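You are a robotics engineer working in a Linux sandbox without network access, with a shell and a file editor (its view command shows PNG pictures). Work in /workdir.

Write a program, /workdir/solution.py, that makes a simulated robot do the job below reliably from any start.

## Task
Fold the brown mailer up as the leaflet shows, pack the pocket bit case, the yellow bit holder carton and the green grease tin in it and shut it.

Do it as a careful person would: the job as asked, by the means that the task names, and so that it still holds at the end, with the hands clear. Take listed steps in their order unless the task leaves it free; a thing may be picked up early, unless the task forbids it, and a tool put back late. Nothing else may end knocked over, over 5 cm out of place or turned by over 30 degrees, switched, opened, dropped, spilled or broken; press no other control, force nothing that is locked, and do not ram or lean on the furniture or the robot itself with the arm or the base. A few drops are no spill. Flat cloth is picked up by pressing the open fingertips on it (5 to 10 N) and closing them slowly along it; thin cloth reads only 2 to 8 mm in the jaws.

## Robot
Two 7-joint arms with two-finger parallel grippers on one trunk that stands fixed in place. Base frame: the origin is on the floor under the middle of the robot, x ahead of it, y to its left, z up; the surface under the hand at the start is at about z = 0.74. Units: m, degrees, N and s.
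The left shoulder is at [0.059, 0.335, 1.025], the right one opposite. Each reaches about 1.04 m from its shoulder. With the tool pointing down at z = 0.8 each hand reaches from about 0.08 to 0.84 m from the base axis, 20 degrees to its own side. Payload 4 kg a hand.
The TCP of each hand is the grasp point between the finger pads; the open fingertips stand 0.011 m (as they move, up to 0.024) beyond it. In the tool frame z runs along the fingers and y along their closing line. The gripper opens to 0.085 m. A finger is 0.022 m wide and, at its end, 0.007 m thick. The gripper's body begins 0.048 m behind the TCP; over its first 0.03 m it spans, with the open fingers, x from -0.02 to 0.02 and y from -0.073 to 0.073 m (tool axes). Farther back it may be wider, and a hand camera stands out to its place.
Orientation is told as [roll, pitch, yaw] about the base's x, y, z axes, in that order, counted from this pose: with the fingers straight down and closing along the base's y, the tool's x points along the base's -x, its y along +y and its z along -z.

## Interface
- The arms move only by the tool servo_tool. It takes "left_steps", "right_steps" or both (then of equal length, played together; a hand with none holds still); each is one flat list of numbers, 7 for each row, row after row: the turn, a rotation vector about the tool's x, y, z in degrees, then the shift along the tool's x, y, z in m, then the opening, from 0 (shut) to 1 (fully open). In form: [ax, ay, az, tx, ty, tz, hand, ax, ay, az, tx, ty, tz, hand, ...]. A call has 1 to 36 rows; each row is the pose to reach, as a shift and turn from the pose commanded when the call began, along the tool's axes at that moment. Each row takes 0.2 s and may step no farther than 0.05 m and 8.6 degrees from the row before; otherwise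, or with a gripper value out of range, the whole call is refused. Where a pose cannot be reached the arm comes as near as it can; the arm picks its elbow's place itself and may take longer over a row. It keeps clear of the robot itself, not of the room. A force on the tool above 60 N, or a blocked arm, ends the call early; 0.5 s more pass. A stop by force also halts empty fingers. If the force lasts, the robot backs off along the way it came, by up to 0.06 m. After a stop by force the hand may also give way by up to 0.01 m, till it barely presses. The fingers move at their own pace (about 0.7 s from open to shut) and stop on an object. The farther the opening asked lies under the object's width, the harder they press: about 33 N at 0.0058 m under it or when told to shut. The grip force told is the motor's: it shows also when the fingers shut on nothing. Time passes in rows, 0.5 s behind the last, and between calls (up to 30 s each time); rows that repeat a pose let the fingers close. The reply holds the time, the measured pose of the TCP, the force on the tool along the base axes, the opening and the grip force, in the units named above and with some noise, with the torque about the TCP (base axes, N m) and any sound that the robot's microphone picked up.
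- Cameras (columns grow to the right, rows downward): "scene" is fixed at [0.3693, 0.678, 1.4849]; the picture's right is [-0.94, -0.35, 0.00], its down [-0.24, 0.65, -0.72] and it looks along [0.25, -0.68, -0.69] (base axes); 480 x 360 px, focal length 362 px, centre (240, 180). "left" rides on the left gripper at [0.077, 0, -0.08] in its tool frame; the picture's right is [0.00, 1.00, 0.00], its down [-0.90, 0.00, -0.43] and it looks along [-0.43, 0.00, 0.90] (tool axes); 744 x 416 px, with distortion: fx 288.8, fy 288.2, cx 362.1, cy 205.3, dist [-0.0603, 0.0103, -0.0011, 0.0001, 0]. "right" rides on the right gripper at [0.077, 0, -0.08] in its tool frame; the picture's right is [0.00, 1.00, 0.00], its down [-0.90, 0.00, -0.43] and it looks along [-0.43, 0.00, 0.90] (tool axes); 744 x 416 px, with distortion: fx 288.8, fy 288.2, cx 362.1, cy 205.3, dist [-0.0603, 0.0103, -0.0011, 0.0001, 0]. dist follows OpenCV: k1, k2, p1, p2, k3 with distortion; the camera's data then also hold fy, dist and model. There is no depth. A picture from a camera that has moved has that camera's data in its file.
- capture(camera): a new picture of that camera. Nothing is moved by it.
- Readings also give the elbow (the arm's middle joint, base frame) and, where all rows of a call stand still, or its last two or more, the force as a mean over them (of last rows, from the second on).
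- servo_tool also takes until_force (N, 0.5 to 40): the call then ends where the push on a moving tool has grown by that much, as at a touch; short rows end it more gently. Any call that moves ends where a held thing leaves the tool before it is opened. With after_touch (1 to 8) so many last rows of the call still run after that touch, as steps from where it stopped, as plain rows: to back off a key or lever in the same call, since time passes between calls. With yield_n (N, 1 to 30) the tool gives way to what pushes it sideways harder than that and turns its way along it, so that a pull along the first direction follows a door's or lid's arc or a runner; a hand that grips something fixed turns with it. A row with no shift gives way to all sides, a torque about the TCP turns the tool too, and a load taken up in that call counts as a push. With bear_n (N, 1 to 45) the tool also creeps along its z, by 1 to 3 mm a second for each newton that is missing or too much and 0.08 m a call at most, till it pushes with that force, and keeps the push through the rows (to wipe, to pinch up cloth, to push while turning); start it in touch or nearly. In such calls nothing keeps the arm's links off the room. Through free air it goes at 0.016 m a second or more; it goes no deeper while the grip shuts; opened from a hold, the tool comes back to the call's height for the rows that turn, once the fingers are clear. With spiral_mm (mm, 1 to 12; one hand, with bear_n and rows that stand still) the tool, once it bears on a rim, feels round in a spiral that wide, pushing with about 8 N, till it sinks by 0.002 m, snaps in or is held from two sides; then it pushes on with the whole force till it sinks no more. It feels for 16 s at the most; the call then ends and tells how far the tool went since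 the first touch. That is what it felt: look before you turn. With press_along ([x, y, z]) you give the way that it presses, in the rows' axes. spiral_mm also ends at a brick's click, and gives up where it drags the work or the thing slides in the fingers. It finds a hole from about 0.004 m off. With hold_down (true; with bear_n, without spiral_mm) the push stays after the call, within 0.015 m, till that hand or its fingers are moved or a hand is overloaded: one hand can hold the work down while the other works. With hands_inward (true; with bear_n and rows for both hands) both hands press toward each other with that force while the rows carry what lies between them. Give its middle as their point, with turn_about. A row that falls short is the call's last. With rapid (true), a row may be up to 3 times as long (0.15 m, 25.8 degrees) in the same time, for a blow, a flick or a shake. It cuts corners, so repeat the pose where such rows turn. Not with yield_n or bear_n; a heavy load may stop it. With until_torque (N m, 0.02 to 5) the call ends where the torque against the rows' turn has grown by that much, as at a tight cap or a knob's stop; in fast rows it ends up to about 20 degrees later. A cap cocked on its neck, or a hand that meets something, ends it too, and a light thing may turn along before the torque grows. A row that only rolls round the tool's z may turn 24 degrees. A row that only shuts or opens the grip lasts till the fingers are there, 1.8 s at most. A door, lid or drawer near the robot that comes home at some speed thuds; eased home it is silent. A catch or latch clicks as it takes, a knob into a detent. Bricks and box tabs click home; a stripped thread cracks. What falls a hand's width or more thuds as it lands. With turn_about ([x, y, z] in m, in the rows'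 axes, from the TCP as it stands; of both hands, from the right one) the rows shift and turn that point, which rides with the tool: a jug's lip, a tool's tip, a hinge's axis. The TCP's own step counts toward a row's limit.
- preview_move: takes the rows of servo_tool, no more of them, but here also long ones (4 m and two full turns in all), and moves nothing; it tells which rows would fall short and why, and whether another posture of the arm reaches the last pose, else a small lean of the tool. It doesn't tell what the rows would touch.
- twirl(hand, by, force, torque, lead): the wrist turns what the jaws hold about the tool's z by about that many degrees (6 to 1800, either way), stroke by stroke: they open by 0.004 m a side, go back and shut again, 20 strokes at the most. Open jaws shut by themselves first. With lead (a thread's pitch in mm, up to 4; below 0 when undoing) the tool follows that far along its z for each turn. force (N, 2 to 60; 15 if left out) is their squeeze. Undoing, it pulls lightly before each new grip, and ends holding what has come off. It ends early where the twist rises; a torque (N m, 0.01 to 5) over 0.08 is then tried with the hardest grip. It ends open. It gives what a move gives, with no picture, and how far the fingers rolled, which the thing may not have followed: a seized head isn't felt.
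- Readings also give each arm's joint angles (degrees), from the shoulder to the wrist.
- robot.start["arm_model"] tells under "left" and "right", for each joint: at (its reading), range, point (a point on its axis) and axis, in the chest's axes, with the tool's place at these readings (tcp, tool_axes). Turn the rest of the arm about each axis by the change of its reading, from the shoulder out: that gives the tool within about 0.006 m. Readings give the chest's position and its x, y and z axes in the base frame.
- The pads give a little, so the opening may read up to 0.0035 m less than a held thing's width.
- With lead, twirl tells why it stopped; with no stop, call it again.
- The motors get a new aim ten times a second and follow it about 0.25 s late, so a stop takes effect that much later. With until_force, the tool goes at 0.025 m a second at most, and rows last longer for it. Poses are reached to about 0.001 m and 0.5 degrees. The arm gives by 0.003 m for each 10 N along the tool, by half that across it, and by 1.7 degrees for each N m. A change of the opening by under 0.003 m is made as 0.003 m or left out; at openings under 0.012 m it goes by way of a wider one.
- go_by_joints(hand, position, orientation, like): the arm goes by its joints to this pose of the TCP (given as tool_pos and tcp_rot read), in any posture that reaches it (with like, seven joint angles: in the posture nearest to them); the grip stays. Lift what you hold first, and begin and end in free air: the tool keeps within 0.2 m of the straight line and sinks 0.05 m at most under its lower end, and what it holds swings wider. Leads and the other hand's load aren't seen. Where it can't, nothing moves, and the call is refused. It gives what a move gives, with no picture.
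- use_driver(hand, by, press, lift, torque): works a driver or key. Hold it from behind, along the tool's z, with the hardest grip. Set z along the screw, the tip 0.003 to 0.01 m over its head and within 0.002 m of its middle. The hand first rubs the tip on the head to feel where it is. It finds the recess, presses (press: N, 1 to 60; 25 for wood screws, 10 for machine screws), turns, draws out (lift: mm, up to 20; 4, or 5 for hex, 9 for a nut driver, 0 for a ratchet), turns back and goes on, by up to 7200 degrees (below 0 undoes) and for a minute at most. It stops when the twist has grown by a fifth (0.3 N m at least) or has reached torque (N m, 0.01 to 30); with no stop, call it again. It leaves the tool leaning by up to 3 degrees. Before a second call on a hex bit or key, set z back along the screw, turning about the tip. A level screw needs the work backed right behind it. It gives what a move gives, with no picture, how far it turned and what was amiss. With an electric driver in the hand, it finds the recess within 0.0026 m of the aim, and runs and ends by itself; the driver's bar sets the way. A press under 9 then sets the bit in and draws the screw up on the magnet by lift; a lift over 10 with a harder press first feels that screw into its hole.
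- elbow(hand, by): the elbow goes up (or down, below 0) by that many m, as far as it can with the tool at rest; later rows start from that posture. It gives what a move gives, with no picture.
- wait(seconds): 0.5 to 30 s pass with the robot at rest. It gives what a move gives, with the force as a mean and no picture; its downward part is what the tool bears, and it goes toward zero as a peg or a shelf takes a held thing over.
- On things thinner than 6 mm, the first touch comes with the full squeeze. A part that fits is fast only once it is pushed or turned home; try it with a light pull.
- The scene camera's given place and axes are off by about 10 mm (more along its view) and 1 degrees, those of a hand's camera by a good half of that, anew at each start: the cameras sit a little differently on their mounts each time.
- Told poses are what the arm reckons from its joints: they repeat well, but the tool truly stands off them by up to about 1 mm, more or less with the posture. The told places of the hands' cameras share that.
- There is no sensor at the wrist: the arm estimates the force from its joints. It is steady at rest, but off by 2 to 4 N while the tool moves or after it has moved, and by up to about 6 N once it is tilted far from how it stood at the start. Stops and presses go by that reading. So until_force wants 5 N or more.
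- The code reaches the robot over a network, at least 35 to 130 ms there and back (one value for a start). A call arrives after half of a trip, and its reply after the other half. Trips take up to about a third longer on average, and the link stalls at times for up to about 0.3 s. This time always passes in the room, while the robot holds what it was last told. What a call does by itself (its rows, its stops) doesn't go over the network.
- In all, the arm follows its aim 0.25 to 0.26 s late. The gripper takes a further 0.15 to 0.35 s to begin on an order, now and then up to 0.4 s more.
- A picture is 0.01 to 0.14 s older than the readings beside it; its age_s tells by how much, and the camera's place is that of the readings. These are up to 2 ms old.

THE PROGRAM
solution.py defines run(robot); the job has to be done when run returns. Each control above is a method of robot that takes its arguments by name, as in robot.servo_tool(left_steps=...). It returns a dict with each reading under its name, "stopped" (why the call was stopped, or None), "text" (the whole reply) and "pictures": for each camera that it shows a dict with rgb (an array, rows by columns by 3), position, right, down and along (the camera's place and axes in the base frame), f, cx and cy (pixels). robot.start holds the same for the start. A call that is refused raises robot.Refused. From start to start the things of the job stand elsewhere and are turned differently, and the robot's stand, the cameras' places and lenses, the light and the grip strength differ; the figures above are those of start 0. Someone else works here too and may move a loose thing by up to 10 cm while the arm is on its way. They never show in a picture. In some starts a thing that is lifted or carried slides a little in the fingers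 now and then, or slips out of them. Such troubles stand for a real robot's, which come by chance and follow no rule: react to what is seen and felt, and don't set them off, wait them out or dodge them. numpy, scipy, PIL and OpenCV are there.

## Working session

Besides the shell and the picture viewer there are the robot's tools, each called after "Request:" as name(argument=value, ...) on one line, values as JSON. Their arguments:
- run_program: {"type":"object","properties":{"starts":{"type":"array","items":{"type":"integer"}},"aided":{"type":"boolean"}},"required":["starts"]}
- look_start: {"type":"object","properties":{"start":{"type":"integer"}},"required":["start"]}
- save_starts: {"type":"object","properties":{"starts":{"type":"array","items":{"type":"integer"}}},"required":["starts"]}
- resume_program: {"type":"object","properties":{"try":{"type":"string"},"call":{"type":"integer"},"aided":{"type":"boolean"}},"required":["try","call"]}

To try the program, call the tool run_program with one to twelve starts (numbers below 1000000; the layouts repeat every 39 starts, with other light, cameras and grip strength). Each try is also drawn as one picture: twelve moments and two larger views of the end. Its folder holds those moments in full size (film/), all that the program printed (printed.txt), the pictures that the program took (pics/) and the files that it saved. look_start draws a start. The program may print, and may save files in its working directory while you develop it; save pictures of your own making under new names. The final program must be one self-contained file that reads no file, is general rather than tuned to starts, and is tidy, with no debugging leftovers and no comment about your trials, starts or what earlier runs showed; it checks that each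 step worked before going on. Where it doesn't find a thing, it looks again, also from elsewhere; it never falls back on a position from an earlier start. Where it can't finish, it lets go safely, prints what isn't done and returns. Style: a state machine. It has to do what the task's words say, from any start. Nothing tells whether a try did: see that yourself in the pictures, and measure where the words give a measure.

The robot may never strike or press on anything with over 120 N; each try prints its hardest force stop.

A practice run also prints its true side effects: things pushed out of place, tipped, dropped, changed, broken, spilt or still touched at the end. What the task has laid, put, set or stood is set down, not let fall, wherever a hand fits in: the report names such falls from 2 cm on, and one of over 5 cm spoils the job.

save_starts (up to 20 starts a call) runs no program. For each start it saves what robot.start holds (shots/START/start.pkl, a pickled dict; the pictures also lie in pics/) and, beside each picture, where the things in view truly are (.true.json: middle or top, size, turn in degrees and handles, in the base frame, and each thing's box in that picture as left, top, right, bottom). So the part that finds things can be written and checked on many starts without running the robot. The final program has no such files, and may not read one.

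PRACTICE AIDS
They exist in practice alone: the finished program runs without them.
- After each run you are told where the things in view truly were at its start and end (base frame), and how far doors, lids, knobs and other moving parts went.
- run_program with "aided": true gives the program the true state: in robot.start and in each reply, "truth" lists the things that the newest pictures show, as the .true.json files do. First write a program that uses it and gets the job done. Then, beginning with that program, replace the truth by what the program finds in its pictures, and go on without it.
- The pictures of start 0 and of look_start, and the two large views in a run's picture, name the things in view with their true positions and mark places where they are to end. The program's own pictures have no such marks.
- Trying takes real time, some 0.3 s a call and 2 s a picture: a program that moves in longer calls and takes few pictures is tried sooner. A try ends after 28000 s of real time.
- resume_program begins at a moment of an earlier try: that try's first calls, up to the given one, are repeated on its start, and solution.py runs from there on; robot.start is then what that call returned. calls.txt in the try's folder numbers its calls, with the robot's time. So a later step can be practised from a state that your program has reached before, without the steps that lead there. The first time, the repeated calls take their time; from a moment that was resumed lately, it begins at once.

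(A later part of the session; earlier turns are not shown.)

```bash
cd /workdir && cat dev/src/10_motion.py
```

```text
import itertools
import re

import cv2
import numpy as np
from scipy.spatial.transform import Rotation

LEFT, RIGHT = -1, 1
NAME = {LEFT: "left", RIGHT: "right"}
TABLE = 740.0
CARD = 2.8
OPEN = 85.0
POSTURE = [-36, 19, -38, 99, 12, 67, 130]
DOWN = np.diag([-1.0, 1.0, -1.0])


class Trouble(Exception):
    """A step did not work."""


def vec(*values):
    return np.array(values, float)


def rot(axis, degrees):
    return Rotation.from_euler(axis, degrees, degrees=True).as_matrix()


def sin(degrees):
    return np.sin(np.radians(degrees))


def cos(degrees):
    return np.cos(np.radians(degrees))


def tip_depth(gap):
    """How far the fingertips stand beyond the TCP at this opening."""
    return 24.3 - 57.15 * (1 - np.sqrt(1 - (gap / 114.3 - 0.0924) ** 2))


class Frame:
    """A frame on the table: X to the right, Y away from the robot, z up."""

    def __init__(self, x, y, yaw):
        self.x, self.y, self.yaw = x, y, yaw
        self.origin, self.axes = vec(x, y, TABLE), rot("z", yaw)

    def point(self, *local):
        return self.origin + self.axes @ vec(*local)

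    def local(self, point):
        return (np.asarray(point) - self.origin) @ self.axes

    def pose(self, side, at, gap, out=0, back=0, turn=0, swing=0, spot=(0, 0)):
        """Hand pose with its fingertips at a point whose X counts toward the hand's own side.

        The upright hand has its camera toward the front. It is turned (camera inward at 90),
        leant outward, leant back and swung about the vertical, in that order. The spot
        (toward the camera, along the closing line toward the hand's own side) picks the
        point of the fingertips that is placed."""
        axes = (self.axes @ rot("z", side * swing) @ rot("x", -back) @ rot("y", side * out)
                @ rot("z", 90 - side * turn) @ DOWN)
        tip = vec(spot[0], -side * spot[1], tip_depth(gap))
        return self.point(side * at[0], at[1], at[2]) - axes @ tip, axes, gap


class Arms:
    """Moves both hands through poses (TCP, tool axes, opening) given in the base frame."""

    def __init__(self, robot):
        self.robot, self.reply = robot, robot.start
        self.aim, self.clicks = {}, 0
        for side in NAME:
            gap = self.gap(side)
            self.aim[side] = (*self.measured(side), 0.0 if gap < 4 else min(gap, OPEN))

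    def measured(self, side):
        name = NAME[side]
        return 1000 * vec(*self.reply[name + "_tool_pos"]), rot("xyz", self.reply[name + "_tcp_rot"]) @ DOWN

    def gap(self, side):
        return 1000 * self.reply[NAME[side] + "_width"]

    def force(self, side):
        return vec(*self.reply[NAME[side] + "_force"])

    def sync(self, side):
        self.aim[side] = (*self.measured(side), self.aim[side][2])

    def rows(self, side, poses, step):
        rows, (p0, r0, g0) = [], self.aim[side]
        for p1, r1, g1 in poses:
            turn = Rotation.from_matrix(r0.T @ r1).as_rotvec()
            count = int(np.ceil(max(np.linalg.norm(p1 - p0) / step, np.degrees(np.linalg.norm(turn)) / 8.3, 1) - 1e-6))
            for part in np.arange(1, count + 1) / count:
                rows.append((p0 + part * (p1 - p0), r0 @ Rotation.from_rotvec(part * turn).as_matrix(), g0 + part * (g1 - g0)))
            p0, r0, g0 = p1, r1, g1
        return rows

    def play(self, paths, step=45.0, carrying=False, **options):
        """Runs the paths of one or both hands together, no farther than step in a row."""
        rows = {side: self.rows(side, poses, step) for side, poses in paths.items()}
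        count = max(map(len, rows.values()))
        rows = {side: (path + path[-1:] * count)[:count] for side, path in rows.items()}
        for first in range(0, count, 36):
            steps = {}
            for side, path in rows.items():
                p0, r0, _ = self.aim[side]
                steps[NAME[side] + "_steps"] = [
                    round(float(value), 6) for p, r, gap in path[first:first + 36]
                    for value in (*Rotation.from_matrix(r0.T @ r).as_rotvec(degrees=True), *(p - p0) @ r0 / 1000, gap / OPEN)]
            self.reply = self.robot.servo_tool(**steps, **options)
            lines = self.reply["text"].split("\n")
            self.clicks += any("heard" in line and "click" in line for line in lines)
            ended = self.reply["stopped"] or next((line for line in lines if "out of reach" in line), None)
            for side, path in rows.items():
                self.aim[side] = path[first:first + 36][-1]
                if ended or "bear_n" in options:
                    self.sync(side)
            if ended and "held thing" in ended and not carrying:
                done = first + int((re.findall(r"row (\d+)", ended) or [1])[0]) - 1
                return self.play({side: path[min(done, count - 1):] for side, path in rows.items()}, step, **options)
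            if ended:
                raise Trouble(ended)

    def go(self, side, *poses, step=45.0, **options):
        self.play({side: poses}, step, **options)

    def arc(self, side, pose, first, last, by=6):
        """Follows a pose that depends on an angle."""
        self.go(side, *map(pose, np.linspace(first, last, int(abs(last - first) / by) + 2)))

    def jump(self, side, pose):
        """Goes to a pose by the joints, into the posture from which all the folds can be reached."""
        position, axes, _ = pose
        self.reply = self.robot.go_by_joints(hand=NAME[side], position=(position / 1000).tolist(), like=POSTURE,
                                             orientation=Rotation.from_matrix(axes @ DOWN).as_euler("xyz", degrees=True).tolist())
        self.sync(side)
        self.go(side, pose)

    def shifted(self, side, shift, gap=None):
        p, r, now = self.aim[side]
        return p + shift, r, now if gap is None else gap

    def grip(self, side, gap):
        self.go(side, self.shifted(side, 0, gap))

    def bear(self, side, poses, force, **options):
        """Runs a path while the hand presses down."""
        self.go(side, *poses, step=12, bear_n=force, press_along=[float(value) for value in -self.aim[side][1][2]], **options)

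    def press(self, side, force):
        """Presses down and keeps pressing while the other hand works."""
        self.bear(side, [self.aim[side]] * 6, force, hold_down=True)

    def withdraw(self, side, shift):
        """Takes a hand that may be pressing into free air."""
        self.go(side, self.shifted(side, vec(*shift)), step=25)
        self.sync(side)

    def wait(self, seconds):
        self.reply = self.robot.wait(seconds=seconds)
```

```bash
cd /workdir && cat dev/src/20_shapes.py dev/src/30_vision.py
```

```text
def slab(outline, low, high):
    return vec(*[(x, y, z) for z in (low, high) for x, y in outline])


def mirrored(half):
    return [*half, *[(-x, y) for x, y in half]]


def rounded(x, y, radius):
    """The corner at (x, y) of an outline round the origin, rounded off."""
    return [(x - np.sign(x) * radius * (1 - cos(a)), y - np.sign(y) * radius * (1 - sin(a))) for a in range(0, 91, 18)]


class Body:
    """A thing made of convex parts on hinges, and what is believed of its place and angles.

    A part is (name, parent, direction from the hinge, the hinge's distance, corners)."""

    def __init__(self, name, paint, parts):
        self.name, self.paint = name, paint
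        names = [part[0] for part in parts]
        self.keys = ["x", "y", "z", "yaw", "pitch", "roll"] + names[1:]
        self.values = np.zeros(len(self.keys))
        self.corners = [part[4] for part in parts]
        self.size = np.linalg.norm(np.concatenate(self.corners)[:, :2], axis=1).max()
        self.parents = [None] + [names.index(part[1]) for part in parts[1:]]
        outward = vec(*[(*part[2], 0) for part in parts])
        self.pivots = outward * vec(*[part[3] for part in parts])[:, None] + (0, 0, CARD / 2)
        self.hinges = np.cross(outward, (0, 0, 1))
        self.moved_by = np.zeros((len(parts), len(self.keys)))
        self.moved_by[:, :6] = 1
        for index, parent in enumerate(self.parents[1:], 1):
            self.moved_by[index] = self.moved_by[parent]
            self.moved_by[index, 5 + index] = 1

    def __getitem__(self, key):
        return self.values[self.keys.index(key)]

    def __setitem__(self, key, value):
        self.values[self.keys.index(key)] = value

    @property
    def frame(self):
        return Frame(self["x"], self["y"], self["yaw"])

    def parts(self):
        return self.placed(self.values)[0]

    def placed(self, values):
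        """The parts' corners, and for each value how a point p moves with it: shift + turn x p."""
        axes = Rotation.from_euler("ZYX", values[3:6], degrees=True).as_matrix()
        frames = [(axes, values[:3] + (0, 0, TABLE))]
        turns, centres = [vec(0, 0, 0)] * 3 + [vec(0, 0, 1), axes[:, 1], axes[:, 0]], [frames[0][1]] * 6
        folds = Rotation.from_rotvec(self.hinges * np.radians(np.r_[0, values[6:]])[:, None]).as_matrix()
        for parent, fold, pivot, hinge in zip(self.parents[1:], folds[1:], self.pivots[1:], self.hinges[1:]):
            axes, origin = frames[parent]
            frames.append((axes @ fold, origin + axes @ (pivot - fold @ pivot)))
            turns.append(axes @ hinge)
            centres.append(origin + axes @ pivot)
        turns = np.radians(turns)
        shifts = np.cross(centres, turns) + np.eye(len(turns), 3)
        return [corners @ axes.T + origin for corners, (axes, origin) in zip(self.corners, frames)], shifts, turns


def mailer():
    """The blank, with X to the right and Y toward the lid."""
    def panel(name, parent, direction, hinge, outline):
        return name, parent, direction, hinge, slab(outline, 0, CARD)

    parts = [panel("base", None, (0, 0), 0, mirrored([(98.3, -51.5), (98.3, 51.5)])),
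             panel("front", "base", (0, -1), 51.5, mirrored([(95, -51.5), (95, -109)])),
             panel("back", "base", (0, 1), 51.5, mirrored([(95, 51.5), (95, 109.8)])),
             panel("lid", "back", (0, 1), 109.8, mirrored([(87, 109.8), (87, 209.6)])),
             panel("tuck", "lid", (0, 1), 209.6, mirrored([(83, 209.6), *rounded(83, 261, 20)]))]
    ear = [(95, 54.5), (142, 54.5), (142, 91), (118, 108), (95, 108)]
    sides = [("front ear", "front", 95, [(x, -y) for x, y in ear]),
             ("back ear", "back", 95, ear),
             ("wing", "lid", 87, [(87, 112), (97, 115), (112, 122), (127, 137), (137, 155), (137, 186), (87, 203)]),
             ("outer", "base", 98.3, [(98.3, -53), (156.3, -53), (156.3, 53), (98.3, 53)]),
             ("top", "outer", 156.3, [(156.3, -53), (163.1, -53), (163.1, 53), (156.3, 53)]),
             ("inner", "top", 163.1, [(163.1, -49), (219, -46), (219, 46), (163.1, 49)])]
    for side in NAME:
        for name, parent, hinge, outline in sides:
            parent = (parent, side) if parent in ("outer", "top") else parent
            parts.append(panel((name, side), parent, (side, 0), hinge, [(side * x, y) for x, y in outline]))
    return Body("brown mailer", "card", parts)


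class Item(Body):
    """A thing to pack. Only its upper part, from paint_from on, has its colour."""

    def __init__(self, name, paint, size, radius, paint_from, squeeze, berth):
        self.length, self.width, self.height = size
        self.round, self.squeeze, self.berth = self.length == self.width, squeeze, berth
        outline = mirrored([*rounded(size[0] / 2, size[1] / 2, radius), *rounded(size[0] / 2, -size[1] / 2, radius)])
        super().__init__(name, paint, [("body", None, (0, 0), 0, slab(outline, paint_from, self.height))])


def items():
    """In the order of packing, each with its berth: its X in the box and the height of its underside when let go."""
    return [Item("pocket bit case", "purple", (96, 48, 17), 4, 9, 4, (-29, 16)),
            Item("green grease tin", "green", (51, 51, 16), 25.5, 10, 4, (51, 17)),
            Item("yellow bit holder carton", "yellow", (110, 36, 16), 0, 0, 3, (0, 21.5))]


FOUND = 0.5


def sample(image, pixels):
    pixels = pixels.astype(np.float32)
    flat = pixels.reshape(-1, pixels.shape[-2], 2)
    return cv2.remap(image, flat[..., 0], flat[..., 1], cv2.INTER_LINEAR).reshape(pixels.shape[:-1])


def ramp(values, low, high):
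    return np.clip((values - low) / (high - low), 0, 1).astype(np.float32)


def filled(paint):
    """The paint with the labels and print inside its patches painted over."""
    patches, _ = cv2.findContours(cv2.dilate((paint > 0.5).astype(np.uint8), np.ones((3, 3))), cv2.RETR_EXTERNAL, cv2.CHAIN_APPROX_SIMPLE)
    inside = np.zeros_like(paint)
    for patch in patches:
        cv2.fillConvexPoly(inside, cv2.convexHull(patch), 1)
    return np.maximum(paint, cv2.erode(inside, np.ones((7, 7))))


class Camera:
    """What is learnt about a hand camera: the error of its mount and how the table's green looks in it."""

    def __init__(self):
        self.mount, self.green = np.zeros(6), None

    def balance(self, red, blue, light):
        """Takes the colour cast out of the log ratios of red and blue to green."""
        if self.green is None:
            table = (light > 50) & (np.abs(red - np.percentile(red[light > 50], 8)) < 0.04)
            self.green = np.median(red[table]), np.median(blue[table])
        table = (light > 50) & (np.abs(red - self.green[0]) < 0.05) & (np.abs(blue - self.green[1]) < 0.07)
        green = (np.median(red[table]), np.median(blue[table])) if table.mean() > 0.08 else self.green
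        return red - green[0] - 0.14, blue - green[1] - 0.14


class View:
    """A picture without its lens distortion, sorted by colour. Colours are told against the table's green."""

    def __init__(self, picture, camera):
        self.mount = camera.mount
        self.told = 1000 * vec(*picture["position"]), vec(picture["right"], picture["down"], picture["along"])
        self.focal, self.centre = vec(picture["f"], picture["fy"]), vec(picture["cx"], picture["cy"])
        lens = vec((self.focal[0], 0, self.centre[0]), (0, self.focal[1], self.centre[1]), (0, 0, 1))
        rgb = cv2.undistort(np.asarray(picture["rgb"], np.float32), lens, vec(*picture["dist"]))
        logs = np.log(cv2.GaussianBlur(rgb, (0, 0), 0.8) + 4)
        light = np.exp(logs[..., 1])
        red, blue = camera.balance(logs[..., 0] - logs[..., 1], logs[..., 2] - logs[..., 1], light)
        dark = (light < 48) & (np.abs(red) < 0.1) & (np.abs(blue + 0.05) < 0.15)
        dark = cv2.morphologyEx(dark.astype(np.uint8), cv2.MORPH_OPEN, np.ones((5, 5)))
        self.clear = 1 - cv2.dilate(dark, np.ones((9, 9))).astype(np.float32)
        self.table = ramp(red, -0.04, -0.1) * ramp(red, -0.25, -0.2) * ramp(np.abs(blue + 0.14), 0.14, 0.08) * self.clear
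        purple, yellow = ramp(np.minimum(red, blue + 0.12), 0.03, 0.2), ramp(red - blue, 0.7, 1.1) * (red < 0.36)
        self.paints = {"card": ramp(red - blue, 0.08, 0.42) * (red - blue < 1.0) * (blue < 0), "purple": filled(purple),
                       "green": filled(ramp(red, -0.17, -0.28) * (blue < 0)), "yellow": filled(np.maximum(yellow, purple))}
        self.marks = dict(self.paints, yellow=yellow)
        self.settle()

    def settle(self):
        """Takes the camera's place from the told one and the error of its mount."""
        position, axes = self.told
        self.position = position + self.mount[:3] @ axes
        self.axes = Rotation.from_rotvec(self.mount[3:], degrees=True).as_matrix().T @ axes

    def project(self, points):
        ahead = (points - self.position) @ self.axes.T
        return np.clip(ahead[..., :2] / np.maximum(ahead[..., 2:], 10) * self.focal + self.centre, -2000, 2000)

    def on_level(self, pixel, height):
        ray = np.r_[(pixel - self.centre) / self.focal, 1] @ self.axes
        return self.position + ray * (TABLE + height - self.position[2]) / min(ray[2], -0.05)

    def cover(self, parts):
        """The pixels that these parts cover, and each part's rim as (corners, pixels)."""
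        mask, rims = np.zeros(self.clear.shape, np.uint8), []
        for corners in parts:
            pixels = self.project(corners)
            hull = cv2.convexHull(pixels.astype(np.float32), returnPoints=False)[:, 0]
            cv2.fillConvexPoly(mask, (16 * pixels[hull]).astype(np.int32), 1, shift=4)
            rims.append((corners[hull], pixels[hull]))
        return mask, rims

    def outline(self, parts, spacing):
        """Points along the outline of these parts in the picture, their outward normals and their parts."""
        mask, rims = self.cover(parts)
        start, side = (np.concatenate(each) for each in zip(*[(corners, np.roll(corners, -1, 0) - corners) for corners, _ in rims]))
        run = np.concatenate([np.roll(pixels, -1, 0) - pixels for _, pixels in rims])
        owner = np.concatenate([[index] * len(pixels) for index, (_, pixels) in enumerate(rims)])
        length = np.linalg.norm(run, axis=1) + 1e-9
        ends = np.cumsum(length)
        along = np.arange(spacing / 2, ends[-1], spacing)
        edge = np.searchsorted(ends, along)
        points = start[edge] + side[edge] * (1 - (ends[edge] - along) / length[edge])[:, None]
        normals = run[edge, ::-1] * (1, -1) / length[edge, None]
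        beyond = self.project(points)[None] + normals * vec(2, 4)[:, None, None]
        free = (sample((1 - mask).astype(np.float32), beyond) > 0.5).all(0) if len(points) else np.zeros(0, bool)
        return points[free], normals[free], owner[edge][free]

    def edges(self, paint, pixels, normals, reach):
        """How far out from these pixels the paint ends, and how sure that is (nan where hidden)."""
        steps = np.arange(-reach - 3, reach + 3.1, 0.5)
        line = pixels[:, None] + normals[:, None] * steps[:, None]
        drop = cv2.filter2D(sample(self.paints[paint], line), -1, vec([2, 3, 3, 2, 0, -2, -3, -3, -2]) / 10)
        best = 6 + np.argmax((drop * (1 - 0.3 * (steps / (reach + 3)) ** 2))[:, 6:-6], axis=1)
        rows = np.arange(len(pixels))
        before, peak, after = (drop[rows, best + k] for k in (-1, 0, 1))
        offset = steps[best] + 0.25 * np.clip((after - before) / np.maximum(2 * peak - before - after, 1e-3), -1, 1)
        clear = sample(self.clear, line) > 0.5
        sure = ramp(peak, 0.2, 0.5) * clear[rows, best]
        return offset, np.where(clear[:, len(steps) // 2] | (sure > 0), sure, np.nan)


def search(body, view, span, turn):
    """Moves the body over the table, within a span and a turn, to where its outline matches best."""
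    step = np.clip(body.size / 30, 3, 7)
    line = np.arange(-round(span / step), round(span / step) + 1) * step
    shifts = np.stack(np.meshgrid(line, line, 0), -1).reshape(-1, 1, 3)
    paint = cv2.GaussianBlur(view.paints[body.paint], (0, 0), step / 3)
    best, count = (-1, body.values), int(np.radians(turn) * body.size / step / 2)
    for yaw in np.linspace(-turn, turn, 2 * count + 1) * (count > 0):
        values = body.values + yaw * np.eye(len(body.keys))[3]
        points, normals, _ = view.outline(body.placed(values)[0], 1.6 * step)
        if len(points) > 8:
            pixels, across = view.project(points + shifts), normals * step * 0.6
            scores = (sample(paint, pixels - across) - sample(paint, pixels + across)).sum(1) / (len(points) + 5)
            values[:3] += shifts[scores.argmax(), 0]
            best = max(best, (scores.max(), values), key=lambda each: each[0])
    body.values = best[1]


def scan(body, view, hinge, angles):
    """Sets a hinge to the angle that explains the picture best; a tie keeps the present angle."""
    paint = view.paints[body.paint]
    gain, now, scores = (2 * paint - 1) * np.maximum(view.clear, paint), body[hinge], []
    for angle in (now, *angles):
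        body[hinge] = angle
        mask, _ = view.cover(body.parts())
        scores.append((float(gain[mask > 0].sum()) - 3 * abs(angle - now), angle))
    body[hinge] = max(scores)[1]


def refine(body, views, spreads, reaches=(9, 6, 4, 3, 2), mounts=()):
    """Fits the values named in spreads, and these camera mounts, to the body's outline.

    Tells which share of the outline in sight then lies on an edge of the body's paint."""
    unknowns = [body.values, *mounts]
    spread = np.r_[[spreads.get(key, 1e-3) for key in body.keys], ([8] * 3 + [1] * 3) * len(mounts)]
    prior = np.r_[body.values, np.zeros(6 * len(mounts))]
    for reach in reaches:
        matrix, pull = np.diag(spread ** -2.0), (prior - np.concatenate(unknowns)) / spread ** 2
        parts, shifts, turns = body.placed(body.values)
        matches = []
        for view in views:
            points, normals, owners = view.outline(parts, 3)
            if not len(points):
                continue
            offset, sure = view.edges(body.paint, view.project(points), normals, reach)
            matches.extend(((sure > 0.5) & (np.abs(offset) < 1.8))[~np.isnan(sure)])
            ahead = (points - view.position) @ view.axes.T
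            slope = normals * view.focal / ahead[:, 2:]
            slope = np.c_[slope, -(slope * ahead[:, :2]).sum(1) / ahead[:, 2]]
            way = slope @ view.axes
            rates = [(way @ shifts.T + np.cross(points, way) @ turns.T) * body.moved_by[owners]]
            rates += [-np.c_[slope, np.radians(np.cross(ahead, slope))] * (mount is view.mount) for mount in mounts]
            rates, weight = np.hstack(rates), 0.3 * np.nan_to_num(sure) / (1 + (2.5 * offset / reach) ** 2) ** 2
            matrix += rates.T @ (rates * weight[:, None])
            pull += rates.T @ (weight * offset)
        change = np.split(np.linalg.solve(matrix, pull), len(body.values) + 6 * np.arange(len(mounts)))
        for unknown, part in zip(unknowns, change):
            unknown += part
        for view in views:
            view.settle()
    return sum(matches) / (len(matches) + 5)


def spot(body, view, turn):
    """Looks for a body on the green table at every patch of its colour; tells how well the best one fits."""
    marks = cv2.morphologyEx((view.marks[body.paint] > 0.6).astype(np.uint8), cv2.MORPH_CLOSE, np.ones((5, 5)))
    _, _, stats, centres = cv2.connectedComponentsWithStats(marks)
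    ring = (body.size + 12) * vec(*[(cos(angle), sin(angle), 0) for angle in range(0, 360, 10)])
    start, best = body.values.copy(), (0, body.values)
    for patch in [index for index in 1 + np.argsort(-stats[1:, 4]) if stats[index, 4] > 25][:12]:
        point = view.on_level(centres[patch], start[2] + body.corners[0][:, 2].max())
        area = stats[patch, 4] * (np.linalg.norm(point - view.position) / view.focal[0]) ** 2
        around = sample(np.maximum(view.table, view.paints["card"]), view.project(point + ring)).mean()
        if area > 0.12 * body.size ** 2 and around > (0.3 if isinstance(body, Item) else 0.1):
            body.values = np.r_[point[:2], start[2:]]
            search(body, view, 0.4 * body.size, turn)
            fit = refine(body, [view], {"x": 20, "y": 20, "z": 2, "yaw": 10})
            best = max(best, (fit, body.values), key=lambda each: each[0])
    body.values = best[1] if best[0] > FOUND else start
    body["z"] = start[2]
    return best[0]


class Table:
    """A map of the places where bare table has been seen."""
    CELL = 2

    def __init__(self):
        self.cells = np.stack(np.meshgrid(np.arange(200, 1000, self.CELL), np.arange(-650, 650, self.CELL), TABLE), -1)[:, :, 0]
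        self.bare = np.zeros(self.cells.shape[:2], np.uint8)

    def add(self, view):
        seen = sample(view.table, view.project(self.cells)) * ((self.cells - view.position) @ view.axes[2] > 50)
        self.bare |= cv2.morphologyEx((seen > 0.5).astype(np.uint8), cv2.MORPH_OPEN, np.ones((5, 5)))

    def front_edge(self):
        rows = (np.abs(self.cells[:, 0, 1]) < 300) & self.bare.any(1)
        return np.percentile(self.cells[0, self.bare[rows].argmax(1), 0], 30) - self.CELL / 2

    def covered(self, parts):
        mask = np.zeros_like(self.bare)
        for corners in parts:
            cv2.fillConvexPoly(mask, cv2.convexHull(np.int32((corners - self.cells[0, 0])[:, :2] / self.CELL + 0.5)), 1)
        return mask

    def distance(self, mask):
        return self.CELL * cv2.distanceTransform((mask == 0).astype(np.uint8), cv2.DIST_L2, 5)
```

```bash
cd /workdir && cat dev/src/40_poses.py; wc dev/src/*
```

```text
def upright(point, yaw, gap):
    return point + vec(0, 0, tip_depth(gap)), rot("z", yaw) @ DOWN, gap


def parked(side):
    return upright(vec(450, -side * 380, TABLE + 230), -side * 45, 40)


def lookout(box, side):
    """Beside the mailer, clear of it and of the other hand, with all of it in the picture."""
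    return Frame(box.x, box.y, -90).pose(side, (215, -45, 185), 40, out=40, turn=50)


def under_lid(box, angle, x=58):
    """The left fingers under the tuck flap, with the back wall at this angle."""
    depth = 11 * abs(cos(angle)) + 13 * abs(sin(angle)) + 1.4
    at = x, 51.5 + 178 * cos(angle) + depth * sin(angle), 1.4 + 178 * sin(angle) - depth * cos(angle)
    return box.pose(LEFT, at, 0, out=72, turn=90, swing=np.interp(angle, [70, 140], [0, 25]))


def under_front(box, angle):
    """The left fingers as a ramp under the edge of the front wall."""
    along, outside = vec(-cos(angle), sin(angle)), vec(-sin(angle), -cos(angle))
    overlap = np.interp(angle, [0, 35], [28, 12]) * (vec(-sin(30), cos(30)) if angle < 60 else along)
    return box.pose(LEFT, (65, *(vec(-51.5, 1.4) + 57.5 * along + 1.4 * outside - overlap)), 0, back=-30, spot=(-11, 0))


def behind_ear(box, side, end, angle):
    """Shut fingers on the outside of an ear; the end is 1 at the back wall and -1 at the front."""
    depth = 1.4 + 11 * abs(cos(angle)) + 4 * abs(sin(angle))
    x, inward = 95 + 36 * cos(angle) + depth * sin(angle), 36 * sin(angle) - depth * cos(angle)
    y = 53.6 - inward if end > 0 else inward - 51.5
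    return box.pose(side, (x, y, 19), 0, out=45, swing=np.interp(angle, [90, 150], [0, -15]) * (end > 0))


def beside_wall(box, side, x, z, out=46, gap=0):
    """The outer fingertip at a side wall, with the closing line across it."""
    return box.pose(side, (x, -14, z), gap, out=out, spot=(0, gap / 2))


def on_front(box, side, gap, away=0):
    return box.pose(side, (35 + away / 2, -51.8, 21.4 + away), gap, out=35, back=-1, turn=90)


def on_lid(box, side, angle, gap, away=0):
    radius = 105 + away / 2
    return box.pose(side, (76 + 0.87 * away, 51.5 + radius * cos(angle), 1.4 + radius * sin(angle)), gap, out=60, back=90 - angle, turn=90)


def on_side(box, side, gap, away=0):
    return box.pose(side, (94.9, -5 - away * sin(30), 30 + away * cos(30)), gap, back=-30)


def on_tuck(box, side, angle, gap, away=0):
    radius = 27 + 0.17 * away
    return box.pose(side, (52 + away, 53 - radius * sin(angle), 159.5 + radius * cos(angle)), gap, out=80, back=-angle, turn=270)


def at_wing(box, side, x, y, gap):
    """The front fingertip at this distance behind the upright lid, level with the wing's tip."""
    return box.pose(side, (x, 52.5 + y, 113), gap, out=80, turn=90, spot=(0, gap / 2))


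def behind_wing(box, side, angle):
    depth = np.interp(angle, [0, 60, 110], [13, 7, 2])
    return at_wing(box, side, 87 + 35 * cos(angle) + depth * sin(angle), depth * cos(angle) - 35 * sin(angle),
                   np.interp(angle, [30, 80, 110, 145], [0, 45, 45, 34]))


def astride_tuck(box, side, angle, tuck=112):
    """One finger on the lid and one on the tuck flap, which keeps the flap bent in while the lid comes down."""
    back = np.interp(angle, [0, 20, 62, 90], [0, 0, -27, -15])
    corner = vec(52.5 - 99.8 * sin(angle), 59.7 + 99.8 * cos(angle))
    tip = corner + 30 * vec(-sin(angle + tuck), cos(angle + tuck)) + 1.4 * vec(cos(angle + tuck), sin(angle + tuck))
    outside = vec(cos(angle), sin(angle))
    gap = (1.4 - (tip - corner) @ outside) / (vec(cos(back), -sin(back)) @ outside)
    return box.pose(side, (40, *tip), gap, back=back, turn=90, spot=(0, gap / 2))


def over_lid(box, side, angle, back=0):
    at = 40, 52.5 - 72 * sin(angle) + 1.4 * cos(angle), 59.7 + 72 * cos(angle) + 1.4 * sin(angle)
    return box.pose(side, at, 55, back=back, turn=90, spot=(0, -27.5))


  165   810  6599 dev/src/10_motion.py
  105   676  5344 dev/src/20_shapes.py
  223  1490 12268 dev/src/30_vision.py
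   84   613  3851 dev/src/40_poses.py
  496  3168 27071 dev/src/50_job.py
 1073  6757 55133 total
```

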